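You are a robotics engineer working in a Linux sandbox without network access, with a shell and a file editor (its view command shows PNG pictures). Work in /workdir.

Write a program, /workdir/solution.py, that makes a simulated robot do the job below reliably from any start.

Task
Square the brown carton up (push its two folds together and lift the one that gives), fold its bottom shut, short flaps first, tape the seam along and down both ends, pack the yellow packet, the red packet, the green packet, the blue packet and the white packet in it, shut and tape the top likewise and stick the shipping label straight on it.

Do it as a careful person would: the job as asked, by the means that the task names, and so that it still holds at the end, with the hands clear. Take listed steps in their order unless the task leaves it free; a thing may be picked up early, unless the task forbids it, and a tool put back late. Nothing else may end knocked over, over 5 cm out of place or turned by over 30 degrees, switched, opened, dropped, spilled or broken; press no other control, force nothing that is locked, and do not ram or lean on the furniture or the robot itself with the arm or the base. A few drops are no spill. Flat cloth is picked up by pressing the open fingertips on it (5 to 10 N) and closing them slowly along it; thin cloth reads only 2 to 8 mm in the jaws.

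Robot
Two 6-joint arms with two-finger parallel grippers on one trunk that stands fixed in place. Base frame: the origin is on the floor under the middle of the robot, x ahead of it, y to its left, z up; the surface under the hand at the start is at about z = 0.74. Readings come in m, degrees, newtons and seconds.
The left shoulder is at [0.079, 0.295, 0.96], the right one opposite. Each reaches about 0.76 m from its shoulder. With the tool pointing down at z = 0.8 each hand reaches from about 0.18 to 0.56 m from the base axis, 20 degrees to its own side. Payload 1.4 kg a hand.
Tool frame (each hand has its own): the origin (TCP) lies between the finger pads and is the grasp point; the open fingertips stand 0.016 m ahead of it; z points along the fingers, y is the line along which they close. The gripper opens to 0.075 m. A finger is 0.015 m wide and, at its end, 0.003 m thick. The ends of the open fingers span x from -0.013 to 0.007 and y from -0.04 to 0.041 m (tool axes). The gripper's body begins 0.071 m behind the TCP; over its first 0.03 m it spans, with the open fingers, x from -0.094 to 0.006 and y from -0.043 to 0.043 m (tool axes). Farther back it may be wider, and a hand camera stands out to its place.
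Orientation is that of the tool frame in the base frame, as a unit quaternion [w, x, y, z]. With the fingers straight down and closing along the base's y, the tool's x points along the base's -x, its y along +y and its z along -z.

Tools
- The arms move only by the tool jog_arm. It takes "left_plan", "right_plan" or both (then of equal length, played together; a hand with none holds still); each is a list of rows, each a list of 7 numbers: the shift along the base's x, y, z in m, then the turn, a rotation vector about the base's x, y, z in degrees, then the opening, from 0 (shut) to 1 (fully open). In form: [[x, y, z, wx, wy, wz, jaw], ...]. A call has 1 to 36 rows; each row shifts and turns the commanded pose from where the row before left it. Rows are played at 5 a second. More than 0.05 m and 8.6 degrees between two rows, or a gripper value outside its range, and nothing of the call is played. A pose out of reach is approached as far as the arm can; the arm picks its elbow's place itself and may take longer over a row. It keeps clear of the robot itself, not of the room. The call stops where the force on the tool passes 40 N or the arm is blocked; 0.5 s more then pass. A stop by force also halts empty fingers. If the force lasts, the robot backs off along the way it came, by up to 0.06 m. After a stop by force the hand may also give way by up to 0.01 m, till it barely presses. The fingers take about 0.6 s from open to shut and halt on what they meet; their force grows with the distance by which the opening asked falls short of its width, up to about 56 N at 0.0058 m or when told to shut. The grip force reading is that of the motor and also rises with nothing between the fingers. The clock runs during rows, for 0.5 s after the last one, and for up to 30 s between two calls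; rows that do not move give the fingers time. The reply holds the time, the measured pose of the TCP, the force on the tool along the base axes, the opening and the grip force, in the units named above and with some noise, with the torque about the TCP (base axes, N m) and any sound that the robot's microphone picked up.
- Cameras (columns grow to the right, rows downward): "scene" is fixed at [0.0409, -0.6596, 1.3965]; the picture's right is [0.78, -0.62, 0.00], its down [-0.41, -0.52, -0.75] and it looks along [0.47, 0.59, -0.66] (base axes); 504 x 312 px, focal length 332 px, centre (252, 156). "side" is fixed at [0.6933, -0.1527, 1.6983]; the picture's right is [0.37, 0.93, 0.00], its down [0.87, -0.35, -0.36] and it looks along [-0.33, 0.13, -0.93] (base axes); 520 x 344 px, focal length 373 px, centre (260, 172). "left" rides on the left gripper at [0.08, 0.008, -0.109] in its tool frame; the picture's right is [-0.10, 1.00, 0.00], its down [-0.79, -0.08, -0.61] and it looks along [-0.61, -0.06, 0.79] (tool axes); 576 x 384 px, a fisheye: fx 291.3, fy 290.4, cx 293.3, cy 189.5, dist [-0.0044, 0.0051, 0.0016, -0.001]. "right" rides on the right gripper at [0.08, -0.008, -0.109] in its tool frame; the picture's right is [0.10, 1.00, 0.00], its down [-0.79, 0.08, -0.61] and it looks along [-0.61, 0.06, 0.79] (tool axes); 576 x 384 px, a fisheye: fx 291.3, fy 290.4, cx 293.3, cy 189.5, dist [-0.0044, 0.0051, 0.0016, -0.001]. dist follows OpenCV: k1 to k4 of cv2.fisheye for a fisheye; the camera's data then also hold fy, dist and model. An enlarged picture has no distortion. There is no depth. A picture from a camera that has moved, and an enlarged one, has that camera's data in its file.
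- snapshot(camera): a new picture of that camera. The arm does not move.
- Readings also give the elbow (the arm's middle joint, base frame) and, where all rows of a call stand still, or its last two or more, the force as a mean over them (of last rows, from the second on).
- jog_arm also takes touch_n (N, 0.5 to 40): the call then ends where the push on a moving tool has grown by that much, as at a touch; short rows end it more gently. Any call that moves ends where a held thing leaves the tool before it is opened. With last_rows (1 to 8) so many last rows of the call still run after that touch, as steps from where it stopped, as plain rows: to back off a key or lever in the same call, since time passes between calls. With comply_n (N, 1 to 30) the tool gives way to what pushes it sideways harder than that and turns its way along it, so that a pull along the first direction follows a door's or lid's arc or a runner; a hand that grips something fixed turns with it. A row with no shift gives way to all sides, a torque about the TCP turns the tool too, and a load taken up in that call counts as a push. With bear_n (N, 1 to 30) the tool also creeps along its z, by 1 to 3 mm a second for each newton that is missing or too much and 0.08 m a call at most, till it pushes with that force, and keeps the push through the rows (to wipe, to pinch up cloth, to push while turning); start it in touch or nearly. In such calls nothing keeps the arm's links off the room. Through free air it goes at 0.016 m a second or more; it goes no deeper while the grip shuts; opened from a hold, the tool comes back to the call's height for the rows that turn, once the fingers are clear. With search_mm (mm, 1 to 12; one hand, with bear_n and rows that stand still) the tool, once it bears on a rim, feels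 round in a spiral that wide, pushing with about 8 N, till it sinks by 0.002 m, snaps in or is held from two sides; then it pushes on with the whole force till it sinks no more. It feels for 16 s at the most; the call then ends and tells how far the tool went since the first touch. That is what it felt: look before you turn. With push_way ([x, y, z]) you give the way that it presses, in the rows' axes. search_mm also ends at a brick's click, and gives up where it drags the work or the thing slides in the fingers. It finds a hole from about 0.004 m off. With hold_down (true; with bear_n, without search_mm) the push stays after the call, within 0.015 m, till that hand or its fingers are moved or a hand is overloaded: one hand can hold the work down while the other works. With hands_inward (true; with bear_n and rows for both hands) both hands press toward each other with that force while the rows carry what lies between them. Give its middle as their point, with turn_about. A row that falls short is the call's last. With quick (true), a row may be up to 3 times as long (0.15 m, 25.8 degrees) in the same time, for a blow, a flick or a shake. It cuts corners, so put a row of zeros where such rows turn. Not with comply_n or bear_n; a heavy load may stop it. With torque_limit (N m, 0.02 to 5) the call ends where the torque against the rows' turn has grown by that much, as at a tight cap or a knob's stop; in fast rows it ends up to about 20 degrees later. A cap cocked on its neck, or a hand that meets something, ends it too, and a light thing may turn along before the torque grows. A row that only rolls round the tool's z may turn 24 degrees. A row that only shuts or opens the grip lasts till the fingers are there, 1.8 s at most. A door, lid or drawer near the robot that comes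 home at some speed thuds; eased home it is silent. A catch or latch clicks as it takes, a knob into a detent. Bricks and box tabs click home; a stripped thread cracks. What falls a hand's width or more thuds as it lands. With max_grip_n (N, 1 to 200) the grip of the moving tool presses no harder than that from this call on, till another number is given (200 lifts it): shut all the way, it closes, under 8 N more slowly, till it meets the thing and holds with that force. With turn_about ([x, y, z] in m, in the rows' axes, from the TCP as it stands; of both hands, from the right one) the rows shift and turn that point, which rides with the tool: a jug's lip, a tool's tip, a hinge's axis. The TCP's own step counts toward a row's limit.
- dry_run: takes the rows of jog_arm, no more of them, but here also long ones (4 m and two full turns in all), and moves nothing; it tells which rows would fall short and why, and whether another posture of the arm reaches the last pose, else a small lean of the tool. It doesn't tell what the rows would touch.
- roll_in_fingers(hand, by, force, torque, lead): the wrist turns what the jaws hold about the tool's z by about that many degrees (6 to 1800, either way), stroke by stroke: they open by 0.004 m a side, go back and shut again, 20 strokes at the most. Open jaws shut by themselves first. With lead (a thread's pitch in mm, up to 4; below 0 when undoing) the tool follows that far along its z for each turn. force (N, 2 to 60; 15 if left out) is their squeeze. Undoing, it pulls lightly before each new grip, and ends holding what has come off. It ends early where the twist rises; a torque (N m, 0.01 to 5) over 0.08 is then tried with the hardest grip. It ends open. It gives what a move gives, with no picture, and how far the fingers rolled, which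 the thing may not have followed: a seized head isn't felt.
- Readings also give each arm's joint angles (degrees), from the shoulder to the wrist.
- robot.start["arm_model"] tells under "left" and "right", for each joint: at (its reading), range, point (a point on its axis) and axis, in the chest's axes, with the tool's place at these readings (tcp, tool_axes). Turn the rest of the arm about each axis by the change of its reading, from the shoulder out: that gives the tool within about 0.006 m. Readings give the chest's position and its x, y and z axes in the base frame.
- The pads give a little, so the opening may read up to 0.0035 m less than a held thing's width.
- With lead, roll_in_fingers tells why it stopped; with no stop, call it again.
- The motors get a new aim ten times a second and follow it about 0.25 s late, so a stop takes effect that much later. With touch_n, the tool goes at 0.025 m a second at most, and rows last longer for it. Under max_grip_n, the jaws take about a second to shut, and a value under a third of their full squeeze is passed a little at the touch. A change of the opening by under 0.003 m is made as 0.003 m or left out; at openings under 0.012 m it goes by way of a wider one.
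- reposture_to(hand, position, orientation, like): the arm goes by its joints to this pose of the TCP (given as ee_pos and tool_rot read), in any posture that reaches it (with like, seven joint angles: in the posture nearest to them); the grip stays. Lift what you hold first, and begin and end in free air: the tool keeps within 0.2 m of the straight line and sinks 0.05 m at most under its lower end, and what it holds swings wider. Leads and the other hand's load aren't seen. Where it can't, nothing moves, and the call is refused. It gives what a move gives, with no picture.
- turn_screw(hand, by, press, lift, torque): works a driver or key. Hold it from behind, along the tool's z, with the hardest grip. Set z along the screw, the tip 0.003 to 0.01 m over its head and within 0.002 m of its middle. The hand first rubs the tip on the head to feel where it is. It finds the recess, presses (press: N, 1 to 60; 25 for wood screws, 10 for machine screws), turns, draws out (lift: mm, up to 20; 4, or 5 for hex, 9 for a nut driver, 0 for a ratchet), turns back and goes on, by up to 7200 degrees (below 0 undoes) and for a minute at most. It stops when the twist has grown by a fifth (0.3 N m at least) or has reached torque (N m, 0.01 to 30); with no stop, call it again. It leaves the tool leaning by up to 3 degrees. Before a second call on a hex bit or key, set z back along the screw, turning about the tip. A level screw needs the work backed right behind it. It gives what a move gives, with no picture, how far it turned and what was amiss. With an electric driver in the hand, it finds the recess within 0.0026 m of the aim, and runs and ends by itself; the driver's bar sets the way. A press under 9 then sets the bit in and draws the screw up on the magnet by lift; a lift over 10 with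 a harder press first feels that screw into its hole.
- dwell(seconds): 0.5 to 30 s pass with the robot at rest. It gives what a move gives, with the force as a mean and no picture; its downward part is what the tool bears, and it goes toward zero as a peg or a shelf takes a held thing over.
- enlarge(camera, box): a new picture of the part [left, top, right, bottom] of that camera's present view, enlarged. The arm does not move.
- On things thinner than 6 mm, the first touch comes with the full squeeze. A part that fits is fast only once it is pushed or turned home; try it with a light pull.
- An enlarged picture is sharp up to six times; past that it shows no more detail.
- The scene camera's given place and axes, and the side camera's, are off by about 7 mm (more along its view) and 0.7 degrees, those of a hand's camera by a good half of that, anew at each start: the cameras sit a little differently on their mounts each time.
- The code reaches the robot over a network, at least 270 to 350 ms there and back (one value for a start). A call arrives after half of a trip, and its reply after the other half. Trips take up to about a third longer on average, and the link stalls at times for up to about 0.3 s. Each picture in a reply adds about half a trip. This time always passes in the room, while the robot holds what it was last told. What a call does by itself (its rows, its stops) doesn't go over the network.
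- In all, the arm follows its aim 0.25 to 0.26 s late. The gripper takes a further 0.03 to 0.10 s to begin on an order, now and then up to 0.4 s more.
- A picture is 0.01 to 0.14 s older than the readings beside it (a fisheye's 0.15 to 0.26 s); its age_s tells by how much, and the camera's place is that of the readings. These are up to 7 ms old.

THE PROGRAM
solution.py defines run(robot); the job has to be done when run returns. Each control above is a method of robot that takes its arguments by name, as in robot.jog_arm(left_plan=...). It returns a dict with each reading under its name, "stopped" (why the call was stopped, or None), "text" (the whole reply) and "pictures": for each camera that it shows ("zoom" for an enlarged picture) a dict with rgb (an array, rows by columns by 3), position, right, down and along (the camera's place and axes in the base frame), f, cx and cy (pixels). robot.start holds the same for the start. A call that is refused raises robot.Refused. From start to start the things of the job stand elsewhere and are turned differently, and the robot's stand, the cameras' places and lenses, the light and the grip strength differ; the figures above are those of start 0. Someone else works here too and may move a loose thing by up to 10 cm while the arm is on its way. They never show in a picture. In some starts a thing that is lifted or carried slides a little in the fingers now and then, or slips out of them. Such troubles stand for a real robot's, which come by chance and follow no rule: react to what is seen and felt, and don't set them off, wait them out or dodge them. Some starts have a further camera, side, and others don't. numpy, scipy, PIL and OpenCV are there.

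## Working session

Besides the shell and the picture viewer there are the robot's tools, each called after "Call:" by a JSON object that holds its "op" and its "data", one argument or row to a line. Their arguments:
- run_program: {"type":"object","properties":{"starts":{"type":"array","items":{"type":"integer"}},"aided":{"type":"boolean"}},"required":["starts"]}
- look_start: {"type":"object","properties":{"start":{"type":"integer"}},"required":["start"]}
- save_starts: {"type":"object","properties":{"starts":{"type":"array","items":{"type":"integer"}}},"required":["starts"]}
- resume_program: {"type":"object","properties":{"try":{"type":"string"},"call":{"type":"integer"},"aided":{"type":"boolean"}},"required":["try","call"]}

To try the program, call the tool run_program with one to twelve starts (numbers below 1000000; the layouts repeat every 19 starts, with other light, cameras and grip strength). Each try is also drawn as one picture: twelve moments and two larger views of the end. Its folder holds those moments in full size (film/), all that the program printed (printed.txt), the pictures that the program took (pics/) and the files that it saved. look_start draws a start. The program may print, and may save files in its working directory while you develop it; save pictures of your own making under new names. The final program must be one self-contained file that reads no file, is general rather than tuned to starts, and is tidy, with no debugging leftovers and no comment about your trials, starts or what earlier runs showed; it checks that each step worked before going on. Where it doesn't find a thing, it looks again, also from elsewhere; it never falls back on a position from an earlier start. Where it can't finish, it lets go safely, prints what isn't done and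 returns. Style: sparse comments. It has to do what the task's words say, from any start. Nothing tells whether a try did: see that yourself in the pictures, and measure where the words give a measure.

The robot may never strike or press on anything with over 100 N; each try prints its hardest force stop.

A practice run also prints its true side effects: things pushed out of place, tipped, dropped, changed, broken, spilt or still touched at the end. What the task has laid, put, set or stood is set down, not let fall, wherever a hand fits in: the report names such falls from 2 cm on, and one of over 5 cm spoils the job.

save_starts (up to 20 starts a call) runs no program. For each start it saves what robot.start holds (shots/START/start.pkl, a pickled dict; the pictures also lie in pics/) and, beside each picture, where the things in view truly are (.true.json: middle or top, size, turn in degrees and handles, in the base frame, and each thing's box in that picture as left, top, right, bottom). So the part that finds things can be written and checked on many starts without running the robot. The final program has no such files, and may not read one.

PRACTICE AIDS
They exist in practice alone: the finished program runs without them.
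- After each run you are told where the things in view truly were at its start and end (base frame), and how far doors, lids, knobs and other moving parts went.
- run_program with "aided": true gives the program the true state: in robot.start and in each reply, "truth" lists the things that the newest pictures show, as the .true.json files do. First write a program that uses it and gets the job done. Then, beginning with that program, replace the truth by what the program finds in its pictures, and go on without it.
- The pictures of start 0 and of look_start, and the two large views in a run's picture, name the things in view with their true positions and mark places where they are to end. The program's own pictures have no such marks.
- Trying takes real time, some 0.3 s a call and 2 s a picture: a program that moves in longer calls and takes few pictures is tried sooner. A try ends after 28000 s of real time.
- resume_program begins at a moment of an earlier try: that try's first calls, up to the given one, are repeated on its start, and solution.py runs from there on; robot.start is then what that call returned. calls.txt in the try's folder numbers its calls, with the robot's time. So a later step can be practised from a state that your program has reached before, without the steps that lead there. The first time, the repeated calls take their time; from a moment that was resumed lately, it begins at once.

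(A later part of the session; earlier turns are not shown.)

View /workdir/m.png

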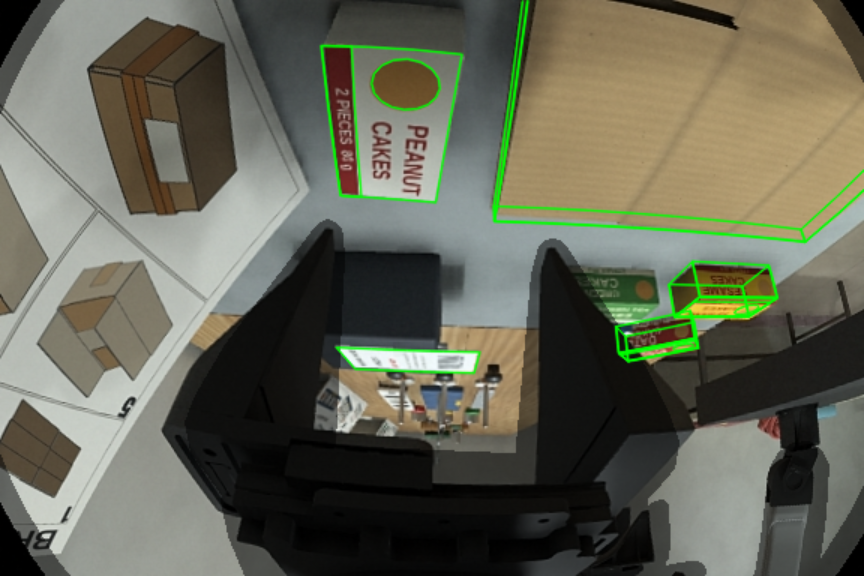

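```bash
cd /workdir; wc -l src/*.py; ls w | head -150
```

```text
   162 src/arm.py
   397 src/carton.py
   215 src/eyes.py
   162 src/geo.py
   128 src/job.py
   246 src/rig.py
   237 src/room.py
   115 src/shapes.py
   151 src/sight.py
   429 src/things.py
  2242 total
__pycache__
a.png
b.png
ba.py
c.png
cal107.pkl
cal20.pkl
cal22.pkl
cal23.pkl
cal26.pkl
cal34.pkl
cal37.pkl
cal5.pkl
col.py
dev0.py
dog.py
dv.py
ed.py
em.py
fake.py
fake0.py
free.pkl
free2.pkl
guns.json
gv.py
gv2.py
hz.py
lay.py
ld.py
lib.pkl
mont.py
plot.py
real.py
sim.py
sq.py
stub.py
t1.py
t10.py
t11.py
t12.py
t13.py
t14.py
t15.py
t16.py
t17.py
t18.py
t18b.py
t2.py
t20.py
t21.py
t22.py
t23.py
t24.py
t25.py
t26.py
t27.py
t28.py
t29.py
t3.py
t30.py
t31.py
t32.py
t33.py
t34.py
t35.py
t36.py
t37.py
t38.py
t39.py
t4.py
t40.py
t41.py
t42.py
t43.py
t44.py
t45.py
t46.py
t47.py
t48.py
t49.py
t5.py
t50.py
t6.py
t60.py
t61.py
t62.py
t63.py
t7.py
t8.py
t9.py
t90.py
t91.py
t92.py
tr.py
```

```bash
cd /workdir; cat src/geo.py src/arm.py
```

```text
"""Squares up a flat carton, tapes its bottom, packs five packets, tapes its top and labels it."""
import itertools
import math
import re
from dataclasses import dataclass, replace

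import cv2
import numpy as np
from scipy.optimize import minimize
from scipy.sparse.csgraph import dijkstra
from scipy.spatial.transform import Rotation

X, Y, Z = np.eye(3)
HANDS = ('left', 'right')
SIDE = {'left': -1, 'right': 1}
OTHER = {'left': 'right', 'right': 'left'}
TABLE = 0.74


class Trouble(Exception):
    """A step did not go as it should."""


def require(condition, otherwise):
    if not condition:
        raise Trouble(otherwise)


# ---------------------------------------------------------------- geometry

def vec(*a):
    return np.array(a, float)


def sin(deg):
    return math.sin(math.radians(deg))


def cos(deg):
    return math.cos(math.radians(deg))


def tan(deg):
    return math.tan(math.radians(deg))


def norm(v):
    return np.linalg.norm(v, axis=-1)


def dot(a, b):
    return np.sum(a * b, -1)


def unit(v):
    return v / (norm(v)[..., None] + 1e-12)


def rotv(v):
    return cv2.Rodrigues(np.asarray(v, float))[0]


def rot(axis, deg):
    return rotv(unit(axis) * math.radians(deg))


def logr(R):
    return Rotation.from_matrix(R).as_rotvec()


def angle(A, B):
    return math.degrees(math.acos(np.clip((np.sum(A[:3, :3] * B[:3, :3]) - 1) / 2, -1, 1)))


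def pose(p=(0, 0, 0), R=np.eye(3)):
    T = np.zeros(R.shape[:-2] + (4, 4))
    T[..., :3, :3], T[..., :3, 3], T[..., 3, 3] = R, p, 1
    return T


def placed(x, y, z, yaw):
    """Upright pose; the arguments may be arrays."""
    x, y, z, a = np.broadcast_arrays(x, y, z, np.radians(yaw))
    T = np.zeros(x.shape + (4, 4))
    T[..., 0, 0] = T[..., 1, 1] = np.cos(a)
    T[..., 1, 0], T[..., 0, 1] = np.sin(a), -np.sin(a)
    T[..., 2, 2] = T[..., 3, 3] = 1
    T[..., :3, 3] = np.stack([x, y, z], -1)
    return T


def inv(T):
    R = T[:3, :3].T
    return pose(-R @ T[:3, 3], R)


def apply(T, P):
    P = np.asarray(P, float)
    if P.ndim == 1:
        return T[..., :3, :3] @ P + T[..., :3, 3]
    return P @ np.swapaxes(T[..., :3, :3], -1, -2) + T[..., None, :3, 3]


def about(point, axis, deg):
    R = rot(axis, deg)
    return pose(point - R @ point, R)


def shifted(T, d):
    T = np.array(T)
    T[..., :3, 3] += d
    return T


def backed(T, d):
    """T drawn back along its fingers."""
    return shifted(T, -d * T[..., :3, 2])


def tool(z, x):
    """Orientation with the fingers along z and the camera side as near to x as can be."""
    z = unit(z)
    x = unit(x - dot(x, z)[..., None] * z)
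    return np.stack([x, np.cross(z, x), z], -1)


def tip(p, R):
    """Tool pose that has the fingers' ends at p."""
    return pose(p - R[:, 2] * 0.016, R)


def blend(A, B, s):
    w = logr(B[:3, :3] @ A[:3, :3].T)
    return pose(A[:3, 3] + s * (B[:3, 3] - A[:3, 3]), rotv(s * w) @ A[:3, :3])


def wrap(a, period=360.0):
    return (a + period / 2) % period - period / 2


def heading(v):
    return math.degrees(math.atan2(v[1], v[0]))


def level(deg):
    return vec(cos(deg), sin(deg), 0)


def grid(*axes):
    return np.stack(np.meshgrid(*axes, indexing='ij'), -1).reshape(-1, len(axes)).astype(float)


class Box:
    def __init__(self, T, size):
        self.T, self.half = T, np.asarray(size, float) / 2

    def distance(self, P):
        d = np.abs((P - self.T[:3, 3]) @ self.T[:3, :3]) - self.half
        return norm(np.maximum(d, 0)) + np.minimum(d.max(-1), 0)

    def corners(self):
        return apply(self.T, grid(*[(-h, h) for h in self.half]))
from geo import *

# ---------------------------------------------------------------- kinematics

UPPER, FORE, RISE, WRIST = 0.264, 0.245, 0.06, 0.074
TCP_FROM_WRIST = vec(0.044, 0, 0.1664)
STIFFNESS = vec(1.8, 4, 4, 0.33, 0.19, 0.2)
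SAG = vec(0, 0.9, 0, 1.8, 4, 0)
PLAY = vec(0, 0, 0, 0.18, 0, 0)
STROKE = 0.075
FINGERTIP = vec(0, 0, 0.016)
DOWN = tool(-Z, -X)
SHELF = Box(pose((0, 0, 0.465)), (0.33, 0.876, 0.8))

HULL_BALLS = np.array([
    [0, 0, 0.008, 0.008], [-0.008, 0, -0.01, 0.016], [-0.02, 0, -0.035, 0.03],
    [-0.02, 0.025, -0.07, 0.03], [-0.02, -0.025, -0.07, 0.03], [-0.07, 0.025, -0.07, 0.028],
    [-0.07, -0.025, -0.07, 0.028], [-0.044, 0, -0.11, 0.033], [-0.044, 0, -0.145, 0.036],
    [0.02, 0, -0.12, 0.01], [0.05, 0, -0.12, 0.01], [0.085, 0, -0.12, 0.017]])
FINGER_BALLS = np.array([[x, r, z, r] for z, r, xs in (
    (0.013, 0.0025, (0.004, -0.005)), (0.002, 0.0035, (0.003, -0.015)), (-0.011, 0.0045, (0.002, -0.012, -0.027)),
    (-0.026, 0.007, (-0.001, -0.02, -0.039)), (-0.043, 0.0095, (-0.003, -0.03, -0.057)),
    (-0.061, 0.011, (-0.005, -0.032, -0.058, -0.083))) for x in xs])
PLATE_BALLS = np.array([[x, y, -0.08, 0.012] for x in (-0.005, -0.044, -0.083) for y in (-0.032, 0, 0.032)])
LEANS = np.array([np.eye(3)] + [rot(axis, a) for a in (2, 4, 6, 9, 12, 15, 19, 24, 30, 37, 45, 55)
                                for axis in grid(*[(-1, 0, 1)] * 3) if axis.any()])


def hand_balls(opening):
    finger = FINGER_BALLS + (0, opening / 2, 0, 0)
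    return np.vstack([finger, finger * (1, -1, 1, 1), PLATE_BALLS, HULL_BALLS[7:]])


def carried(T, balls):
    p = apply(T, balls[:, :3])
    return np.concatenate([p, np.broadcast_to(balls[:, 3:], p.shape[:-1] + (1,))], -1)


def gap(A, B):
    d = norm(A[..., :, None, :3] - B[..., None, :, :3])
    return (d - A[..., :, None, 3] - B[..., None, :, 3]).min((-1, -2))


def box_gap(balls, boxes):
    out = np.ones(balls.shape[:-2])
    for box in boxes:
        out = np.minimum(out, (box.distance(balls[..., :3]) - balls[..., 3]).min(-1))
    return out


def trunk_gap(B):
    """Clearance from the room that the robot keeps free round its pole and shelf."""
    pole = np.hypot(B[..., 0], B[..., 1]) - 0.025
    return (np.minimum(pole, SHELF.distance(B[..., :3])) - B[..., 3]).min(-1)


class Arm:
    """One arm; poses and joint sets may be stacked."""
    USED = [0, 1, 3, 4, 5, 6]

    def __init__(self, side, model, chest):
        self.s = SIDE[side]
        self.lo, self.hi = np.array(model['range'])[self.USED].T
        self.base = np.array(model['point'][0]) * (1, 1, 0) + chest
        self.offset, self.shift = np.zeros(6), np.zeros(3)
        self.zeroed = self.ik(pose((0.33, -0.2 * self.s, 0.9), DOWN))[0]

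    def frames(self, q):
        """Tool pose, a point on each joint and each joint's axis."""
        a = np.radians(np.asarray(q, float))[..., None]
        s, turn = self.s, self.s * a[..., 0, :]
        out, side = X * np.cos(turn) + Y * np.sin(turn), Y * np.cos(turn) - X * np.sin(turn)

        def ahead(pitch):
            return out * np.cos(pitch) - Z * np.sin(pitch)

        p1 = a[..., 1, :] - np.pi / 2
        p2 = p1 + a[..., 2, :]
        p3 = p2 + a[..., 3, :]
        shoulder = self.base + 0.02 * out
        elbow = shoulder + UPPER * ahead(p1)
        knuckle = elbow + FORE * ahead(p2) + RISE * ahead(p2 - np.pi / 2)
        wrist = knuckle + WRIST * ahead(p3)
        x0 = ahead(p3 + np.pi / 2)
        z = ahead(p3) * np.sin(a[..., 4, :]) + s * side * np.cos(a[..., 4, :])
        x = x0 * np.cos(a[..., 5, :]) + s * np.cross(z, x0) * np.sin(a[..., 5, :])
        T = np.zeros(out.shape[:-1] + (4, 4))
        T[..., :3, :3] = np.stack([x, np.cross(z, x), z], -1)
        T[..., :3, 3] = wrist + T[..., :3, :3] @ TCP_FROM_WRIST
        T[..., 3, 3] = 1
        pts = np.stack([self.base + 0 * out, shoulder, elbow, knuckle, wrist, wrist], -2)
        return T, pts, np.stack([s * Z + 0 * out, side, side, side, s * x0, s * z], -2)

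    def fk(self, q):
        return self.frames(q)[0]

    def ik(self, T):
        """Joint angles for T, and the degrees left to the nearest limit (below 0: out of reach)."""
        T = np.asarray(T)
        x, z = T[..., :3, 0], T[..., :3, 2]
        w = T[..., :3, 3] - T[..., :3, :3] @ TCP_FROM_WRIST - self.base
        turn = np.arctan2(w[..., 1], w[..., 0])
        out = X * np.cos(turn)[..., None] + Y * np.sin(turn)[..., None]
        pitch = np.arctan2(-z[..., 2], dot(z, out))
        x0 = -out * np.sin(pitch)[..., None] - Z * np.cos(pitch)[..., None]
        r = dot(w, out) - 0.02 - WRIST * np.cos(pitch)
        h = w[..., 2] + WRIST * np.sin(pitch)
        fore, kink = math.hypot(FORE, RISE), math.atan2(RISE, FORE)
        c = (r * r + h * h - UPPER ** 2 - fore ** 2) / (2 * UPPER * fore)
        bend = np.arccos(np.clip(c, -1, 1))
        j2 = np.arctan2(r, h) - np.arctan2(fore * np.sin(bend), UPPER + fore * np.cos(bend))
        j3 = bend + kink
        q = np.degrees(np.stack([
            self.s * turn, j2, j3, wrap(pitch - j2 - j3 + np.pi / 2, 2 * np.pi),
            np.arccos(np.clip(self.s * dot(z, np.cross(Z, out)), -1, 1)),
            self.s * np.arctan2(dot(np.cross(x0, x), z), dot(x0, x))], -1))
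        return q, np.minimum(self.margin(q), (0.98 - c) * 150)

    def margin(self, q):
        return np.minimum(q - self.offset - self.lo, self.hi + self.offset - q).min(-1)

    def nearest(self, T, point=FINGERTIP, keep=5):
        """T, leaned about a point of the tool as little as it takes to be in reach."""
        C = np.tile(T, (len(LEANS), 1, 1))
        C[:, :3, :3] = T[:3, :3] @ LEANS
        C[:, :3, 3] = apply(T, point) - C[:, :3, :3] @ point
        margin = self.ik(C)[1]
        first = np.argmax(margin >= min(keep, margin.max()))
        ring = slice(0, 1) if first == 0 else slice(first, first + 26 - (first - 1) % 26)
        return C[ring][margin[ring].argmax()]

    def give(self, q, point, force):
        """How far (degrees) the command has to lead q to exert this force at this point."""
        _, pts, axes = self.frames(q)
        lever = np.asarray(point)[..., None, :] - pts
        return dot(np.cross(axes, lever), np.asarray(force)[..., None, :]) / STIFFNESS

    def error(self, q):
        """How far (degrees) the joints stand from what their motors read: zero offset, sag and play."""
        lever = self.give(q, apply(self.fk(q), vec(-0.04, 0, -0.1)), -Z) * STIFFNESS
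        return self.offset + SAG * lever + PLAY * np.tanh(lever / 0.005)

    def cancelling(self, offset):
        """The shift of the base that makes up for these offsets in the middle of the work space."""
        return (self.fk(self.zeroed) - self.fk(self.zeroed + offset))[:3, 3]

    def true(self, read):
        return read + self.error(read)

    def motor(self, q, lead=0):
        return np.clip(q - self.error(q) + lead, self.lo + 0.7, self.hi - 0.7)

    def balls(self, q, hand=HULL_BALLS):
        """Spheres (x, y, z, radius) that cover the arm; the hand's come last."""
        T, p, axes = self.frames(q)
        housing = p[..., 4, :] - 0.04 * self.s * axes[..., 4, :]
        parts = []
        for a, b, radius, n in ((p[..., 1, :], p[..., 2, :], 0.042, 6), (p[..., 2, :], p[..., 3, :], 0.04, 7),
                                (housing, p[..., 4, :], 0.037, 2)):
            line = a[..., None, :] + np.linspace(0, 1, n)[:, None] * (b - a)[..., None, :]
            parts.append(np.concatenate([line, np.full(line.shape[:-1] + (1,), radius)], -1))
        return np.concatenate(parts + [carried(T, hand)], -2)
```

```bash
cd /workdir; cat src/rig.py src/job.py
```

```text
from arm import *

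# ---------------------------------------------------------------- motion

NO_BALLS = np.zeros((0, 4))
PARK = {h: pose((0.27, -0.47 * SIDE[h], 1.0), DOWN) for h in HANDS}


class Press:
    """A tool pose at which a point (the fingertip if none is given) is to exert a force."""

    def __init__(self, T, force, point=None):
        self.T, self.force = T, force
        self.point = apply(T, FINGERTIP) if point is None else point


class Load:
    """What a hand carries, in its tool frame."""

    def __init__(self, balls=NO_BALLS, weight=0.0, middle=np.zeros(3)):
        self.balls, self.weight, self.middle = balls, weight, middle


class Rig:
    """Both arms. Poses given and returned are true ones; the joints' offsets are allowed for here."""

    def __init__(self, robot):
        self.robot, self.reply = robot, robot.start
        self.arm = {h: Arm(h, self.reply['arm_model'][h], vec(*self.reply['chest position'])) for h in HANDS}
        self.sent = {h: self.read(h) for h in HANDS}
        self.unsure = {h: False for h in HANDS}
        self.jaw = {h: min(self.opening(h), STROKE) for h in HANDS}
        self.load = {h: Load() for h in HANDS}
        self.things, self.heard, self.idle = {}, [], set(HANDS)

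    def call(self, name, **args):
        try:
            reply = getattr(self.robot, name)(**args)
        except self.robot.Refused as refusal:
            raise Trouble(f'{name} was refused: {refusal}') from None
        if 'left_ee_pos' in reply:
            self.reply = reply
        self.heard += re.findall(r'heard: (.*)', reply.get('text') or '')
        return reply

    def read(self, h):
        w, x, y, z = self.reply[h + '_tool_rot']
        return pose(self.reply[h + '_ee_pos'] + self.arm[h].shift, Rotation.from_quat([x, y, z, w]).as_matrix())

    def correct(self, h, offset, shift):
        arm = self.arm[h]
        self.sent[h] = shifted(self.sent[h], shift - arm.shift)
        arm.base, arm.offset, arm.shift = arm.base + shift - arm.shift, offset, shift

    def joints(self, h):
        return self.arm[h].true(self.arm[h].ik(self.read(h))[0])

    def aimed(self, h):
        return self.arm[h].true(self.arm[h].ik(self.sent[h])[0])

    def tool(self, h):
        return self.arm[h].fk(self.joints(h))

    def opening(self, h):
        return self.reply[h + '_opening']

    def force(self, h):
        return vec(*self.reply[h + '_ft_force'])

    def lead(self, h, q):
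        arm, load = self.arm[h], self.load[h]
        return arm.give(q, apply(arm.fk(q), load.middle), Z * load.weight) if load.weight else 0

    def command(self, h, goal):
        arm = self.arm[h]
        T = goal.T if isinstance(goal, Press) else goal
        q, margin = arm.ik(T)
        if margin < 1:
            near = arm.nearest(T, keep=1.5)
            q, margin = arm.ik(near)
            if margin < 0 or angle(T, near) > 20:
                raise Trouble(f'the {h} hand cannot reach {T[:3, 3].round(3)}')
        lead = self.lead(h, q) + (arm.give(q, goal.point, goal.force) if isinstance(goal, Press) else 0)
        return arm.fk(arm.motor(q, lead))

    def play(self, paths, jaw=None, step=0.03, turn=7.0, hold=0, **options):
        """Plays commanded poses, the same number for each hand; True if it ended at a touch."""
        self.jaw.update({h: w for h, w in (jaw or {}).items() if w is not None})
        self.idle -= set(paths)
        track = {h: [self.sent[h]] for h in paths}
        for ends in zip(*paths.values()):
            legs = [(h, track[h][-1], end) for h, end in zip(paths, ends)]
            n = max(max(norm((b - a)[:3, 3]) / step, angle(a, b) / turn, 1) for _, a, b in legs)
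            n = math.ceil(n - 1e-6)
            for h, a, b in legs:
                track[h] += [blend(a, b, (k + 1) / n) for k in range(n)]
        for h in track:
            track[h] += track[h][-1:] * hold
        for first in range(0, len(next(iter(track.values()))) - 1, 36):
            plans = {}
            for h, poses in track.items():
                part = poses[first:first + 37]
                plans[h + '_plan'] = [[*map(float, (b - a)[:3, 3]), *map(float, np.degrees(logr(b[:3, :3] @ a[:3, :3].T))),
                                       float(min(1.0, self.jaw[h] / STROKE))] for a, b in zip(part, part[1:])]
                self.sent[h] = part[-1]
            reply = self.call('jog_arm', **plans, **options)
            short = re.search(r'.*out of reach.*', reply['text'])
            if reply['stopped'] or short:
                for h in track:
                    self.sent[h], self.unsure[h] = self.read(h), True
                if 'touch_n' in options and not short and 'limit' not in reply['stopped']:
                    return True
                raise Trouble(reply['stopped'] or short.group())
        return False

    def move(self, h, goals, jaw=None, **options):
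        goals = goals if isinstance(goals, list) else [goals]
        return self.play({h: [self.command(h, g) for g in goals]}, {h: jaw}, **options)

    def move_both(self, pairs, **options):
        return self.play({h: [self.command(h, pair[k]) for pair in pairs] for k, h in enumerate(HANDS)}, **options)

    def grip(self, h, jaw, force=None, hold=3):
        options = {} if force is None else {'max_grip_n': force}
        self.play({h: [self.sent[h]]}, {h: jaw}, hold=hold, **options)
        return self.opening(h)

    def settle(self, h, T, within=0.002):
        """Takes out what the soft joints trail; for free air."""
        now = self.tool(h)
        if norm((T - now)[:3, 3]) > within:
            self.play({h: [pose(self.sent[h][:3, 3] + 0.8 * (T - now)[:3, 3], self.sent[h][:3, :3])]})

    def boxes(self, ignore=()):
        return [box for name, boxes in self.things.items() if name not in ignore for box in boxes]

    def clearance(self, h, q, jaw=None, ignore=(), other=True, load=None, floor=TABLE):
        """Clearance of the arm at joints q from the table, the things, the trunk and the other arm."""
        arm, load = self.arm[h], self.load[h].balls if load is None else load
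        hull = arm.balls(q)
        fine = arm.balls(q, np.vstack([hand_balls(self.jaw[h] if jaw is None else jaw), load]))[..., 4:, :]
        room = np.minimum(box_gap(fine, self.boxes(ignore)), (fine[..., 2] - fine[..., 3]).min(-1) - floor)
        room = np.minimum(room, trunk_gap(np.concatenate([hull[..., 4:, :], fine[..., 11:, :]], -2)))
        room = np.minimum(room, gap(hull[..., :3, :], hull[..., 15:, :]) - 0.025)
        if other:
            o = OTHER[h]
            theirs = self.arm[o].balls(self.aimed(o), np.vstack([HULL_BALLS, self.load[o].balls]))
            room = np.minimum(room, gap(arm.balls(q, np.vstack([HULL_BALLS, load])), theirs) - 0.02)
        return room

    def ease(self, h, poses, jaw=STROKE, ignore=(), load=NO_BALLS, floor=TABLE - 0.03):
        """The least margin along a path, or along each of several: degrees at the joints, millimetres from things."""
        q, margin = self.arm[h].ik(np.array([g.T if isinstance(g, Press) else g for g in poses]))
        ease = margin.min(-1, keepdims=True)
        within = ease[..., 0] > 0
        room = self.clearance(h, q[within], jaw, ignore, False, load, floor)
        ease[within] = np.minimum(ease[within], 1000 * room.min(-1, keepdims=True))
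        return ease[..., 0]

    def route(self, h, a, b, margin, **what):
        """A list of postures from a to b with free straight joint moves between them, or None."""
        arm, ends = self.arm[h], np.array([a, b])
        at_ends = self.clearance(h, ends, **what)

        def free(p, q):
            path = np.linspace(p, q, int(np.abs(q - p).max() / 2.5) + 2)
            allowed = (at_ends - 0.002 + 0.0006 * np.abs(path[:, None] - ends).max(-1)).min(-1)
            return (self.clearance(h, path, **what) >= np.minimum(allowed, margin)).all()

        if free(a, b):
            return [a, b]
        rng = np.random.default_rng(0)
        away = [arm.nearest(shifted(backed(T, back), Z * up)) for T in arm.fk(ends)
                for back, up in ((0.04, 0), (0.1, 0), (0, 0.04), (0, 0.09), (0, 0.15), (0, 0.22), (0.05, 0.1))]
        away, reach = arm.ik(np.array(away))
        wild = a + rng.uniform(0, 1, (400, 1)) * (b - a) + rng.normal(0, 1, (400, 6)) * (20, 25, 25, 30, 25, 25)
        wild = wild[(arm.margin(wild) > 6) & (wild[:, 2] > 35) & (np.abs(wild[:, 4] - 90) < 70)]
        wild = wild[(np.abs(arm.ik(arm.fk(wild))[0] - wild).max(-1) < 1) & (arm.fk(wild)[:, 2, 2] < 0)]
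        nodes = np.vstack([ends, away[reach > 2], wild[self.clearance(h, wild, **what) > margin + 0.01][:70]])
        cost = norm((nodes[:, None] - nodes) * (1.5, 1.5, 1, 0.7, 0.7, 0.4)) + 8
        known = set()
        for _ in range(400):
            before = dijkstra(cost, directed=False, indices=1, return_predecessors=True)[1]
            if before[0] < 0:
                break
            chain = [0]
            while chain[-1] != 1:
                chain.append(before[chain[-1]])
            for i, j in zip(chain, chain[1:]):
                if (i, j) not in known and not free(nodes[i], nodes[j]):
                    cost[i, j] = cost[j, i] = 0
                    break
                known.add((i, j))
            else:
                return list(nodes[chain])
        return None

    def travel(self, h, goal, jaw=None, ignore=(), step=0.045, hold=0):
        """Goes round everything to a pose or a posture."""
        arm = self.arm[h]
        if goal.shape == (4, 4):
            goal, margin = arm.ik(arm.nearest(goal, keep=2))
            if margin < 0:
                raise Trouble(f'the {h} hand cannot get there')
        what = dict(jaw=self.opening(h) if jaw is None else jaw, ignore=ignore)
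        o = OTHER[h]
        if o in self.idle and gap(arm.balls(np.linspace(self.joints(h), goal, 8)), self.arm[o].balls(self.aimed(o))).min() < 0.045:
            self.idle.clear()
            self.park(o)
        for margin in (0.025, 0.01, 0.002):
            route = self.route(h, self.joints(h), goal, margin, **what)
            if route:
                break
        else:
            raise Trouble(f'no free way for the {h} hand')
        poses = [self.sent[h]] * (2 if what['jaw'] < self.opening(h) - 0.01 else 0)
        for p, q in zip(route, route[1:]):
            line = np.linspace(p, q, 60)
            line = arm.fk(arm.motor(line, self.lead(h, line)))
            last = line[0]
            for T, after in zip(line[1:], line[2:]):
                if norm((after - last)[:3, 3]) > step or angle(after, last) > 8:
                    poses.append(T)
                    last = T
            poses.append(line[-1])
        self.play({h: poses}, {h: jaw}, step=0.049, turn=8.5, hold=hold)
        if self.unsure[h]:
            x, y, z, w = map(float, Rotation.from_matrix(self.sent[h][:3, :3]).as_quat())
            self.call('reposture_to', hand=h, position=[*map(float, self.sent[h][:3, 3] - arm.shift)],
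                      orientation=[w, x, y, z], like=[*map(float, self.reply[h + '_joint angles'])])
            self.unsure[h] = False

    def travel_both(self, pair, jaws=(None, None), ignore=()):
        goals, jaws = dict(zip(HANDS, pair)), dict(zip(HANDS, jaws))
        postures = {h: self.arm[h].ik(goals[h])[0] for h in HANDS}
        apart = {h: gap(self.arm[h].balls(postures[h]), self.arm[OTHER[h]].balls(self.aimed(OTHER[h]))) for h in HANDS}
        first = max(HANDS, key=apart.get)
        if apart[first] < 0.04:
            self.park(OTHER[first])
        self.idle.clear()
        for h in (first, OTHER[first]):
            self.travel(h, goals[h], jaws[h], ignore)

    def park(self, h, jaw=None):
        if norm((self.tool(h) - PARK[h])[:3, 3]) > 0.03:
            self.travel(h, PARK[h], jaw)
from things import *

# ---------------------------------------------------------------- the job


class Job:
    def __init__(self, robot):
        self.rig = Rig(robot)
        self.room = Room(self.rig)
        self.carton, self.packets, self.tape, self.label = (
            work(self.rig, self.room) for work in (CartonWork, PacketWork, TapeWork, LabelWork))
        self.spot = None

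    def steps(self):
        packing = [(f'packing the {colour} packet', self.pack, colour) for colour in COLOURS]
        return [('looking round', self.look_round), ('laying the tape gun ready', self.ready_gun), ('making room', self.make_room),
                ('squaring the carton', self.carton.square), ('standing it up', self.stand_up),
                ('folding the bottom', self.fold), ('taping the bottom', self.seal),
                ('turning it over', self.flip), ('standing it on its bottom', self.stand_up), *packing,
                ('folding the top', self.fold), ('taping the top', self.seal),
                ('sticking the label on', self.label.stick), ('putting the tape gun back', self.tape.turn_back)]

    def look_round(self):
        room = self.room
        pictures = room.tour()
        room.eyes.calibrate(pictures)
        room.survey(pictures)

    def hand_sweep(self, h, ignore):
        path = np.array(self.carton.squaring(h, ignore).path())
        return self.rig.arm[h].balls(self.rig.arm[h].ik(path)[0], hand_balls(0)).reshape(-1, 4)

    def ready_gun(self):
        self.rig.park('left')
        self.tape.turn_ready(self.hand_sweep('right', ['gun', *COLOURS]))

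    def make_room(self):
        room = self.room
        y = np.clip(apply(room.where['gun'], ROLL)[1] + 0.25, -0.175, -0.15)
        self.spot = Carton(np.interp(room.edge, (0.15, 0.31), (0.39, 0.42)), y, -41, standing=True)
        sweep = self.hand_sweep('left', COLOURS)
        sweep = sweep[sweep[:, 2] - sweep[:, 3] < TABLE + 0.06]

        def in_the_way(places, size):
            rim = apply(places, traced(rectangle(-0.5, 0.5, -0.5, 0.5, 0.5), 4) * size)
            under_hand = gap(np.concatenate([rim, 0 * rim[..., :1]], -1), sweep) < 0.012
            return under_hand | ((rim[..., 1] < y + 0.175) & (rim[..., 0] < self.spot.x + 0.23)).any(-1)

        self.packets.clear_away(in_the_way)

    def stand_up(self):
        self.carton.stand_up(self.spot)

    def flip(self):
        self.spot = replace(self.spot, x=0.435)
        self.carton.flip(replace(self.spot, x=0.42, yaw=-75))

    def fold(self):
        room, tape = self.room, self.tape

        def ease(carton):
            return min(tape.ease(carton), self.carton.ease(carton)) if apart(carton, self.spot) < 0.06 else -1

        if room.carton.floored:
            room.see_carton()
        self.carton.place_for(ease, self.spot, (-35, -40, -45), 'tape it')
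        gun = room.where['gun']
        if tape.reach(gun, TAPING) < 3 or box_gap(carried(gun, GUN_BALLS), room.carton.boxes()) < 0.03:
            tape.bring(tape.rest)
        self.carton.fold_flaps()

    def seal(self):
        if min(self.room.carton.near, self.room.carton.far) < 80 or 'left' in self.rig.idle:
            self.fold()
        self.tape.tape()

    def pack(self, colour):
        self.packets.pack(colour)

    def let_go(self):
        """Draws the hands back from what they touch and sets down what they carry."""
        rig, room = self.rig, self.room
        if room.carton and room.carton.standing and room.carton.near > 80:
            room.guesses = [replace(room.carton, near=51, far=51), room.carton]
            rig.things['carton'] = room.carton.boxes() + room.guesses[0].boxes()
        for h in HANDS:
            if not rig.load[h].weight:
                if rig.jaw[h] == 0 and rig.opening(h) > 0.0012:
                    rig.grip(h, min(rig.opening(h) + 0.03, STROKE))
                rig.load[h] = Load()
                rig.move(h, rig.arm[h].nearest(shifted(backed(rig.tool(h), 0.035), Z * 0.05)), step=0.015)
        if self.packets.held:
            self.packets.free_hand()
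        if self.tape.grasp is not None:
            self.tape.free_hand()

    def recover(self):
        room = self.room
        self.let_go()
        if room.carton and self.spot:
            guess = (room.guesses or [room.carton])[0]
            room.see_carton(HANDS, ['shear'] * (not guess.floored and guess.ends < 30) + ['near', 'far'] * (guess.ends > 30))
        for name in sorted(room.missing):
            room.hunt(name)

    def attempt(self, what, step, *args):
        for _ in range(4):
            try:
                step(*args)
                return True
            except Trouble as trouble:
                print(f'{what}: {trouble}')
            try:
                self.recover()
            except Trouble as trouble:
                print(f'after {what}: {trouble}')
        return False


def run(robot):
    job = Job(robot)
    steps = job.steps()
    for k, step in enumerate(steps):
        if not job.attempt(*step):
            print('Not done:', ', '.join(what for what, *_ in steps[k:]))
            break
    for h in HANDS:
        job.attempt('clearing the hands', job.rig.park, h)
```

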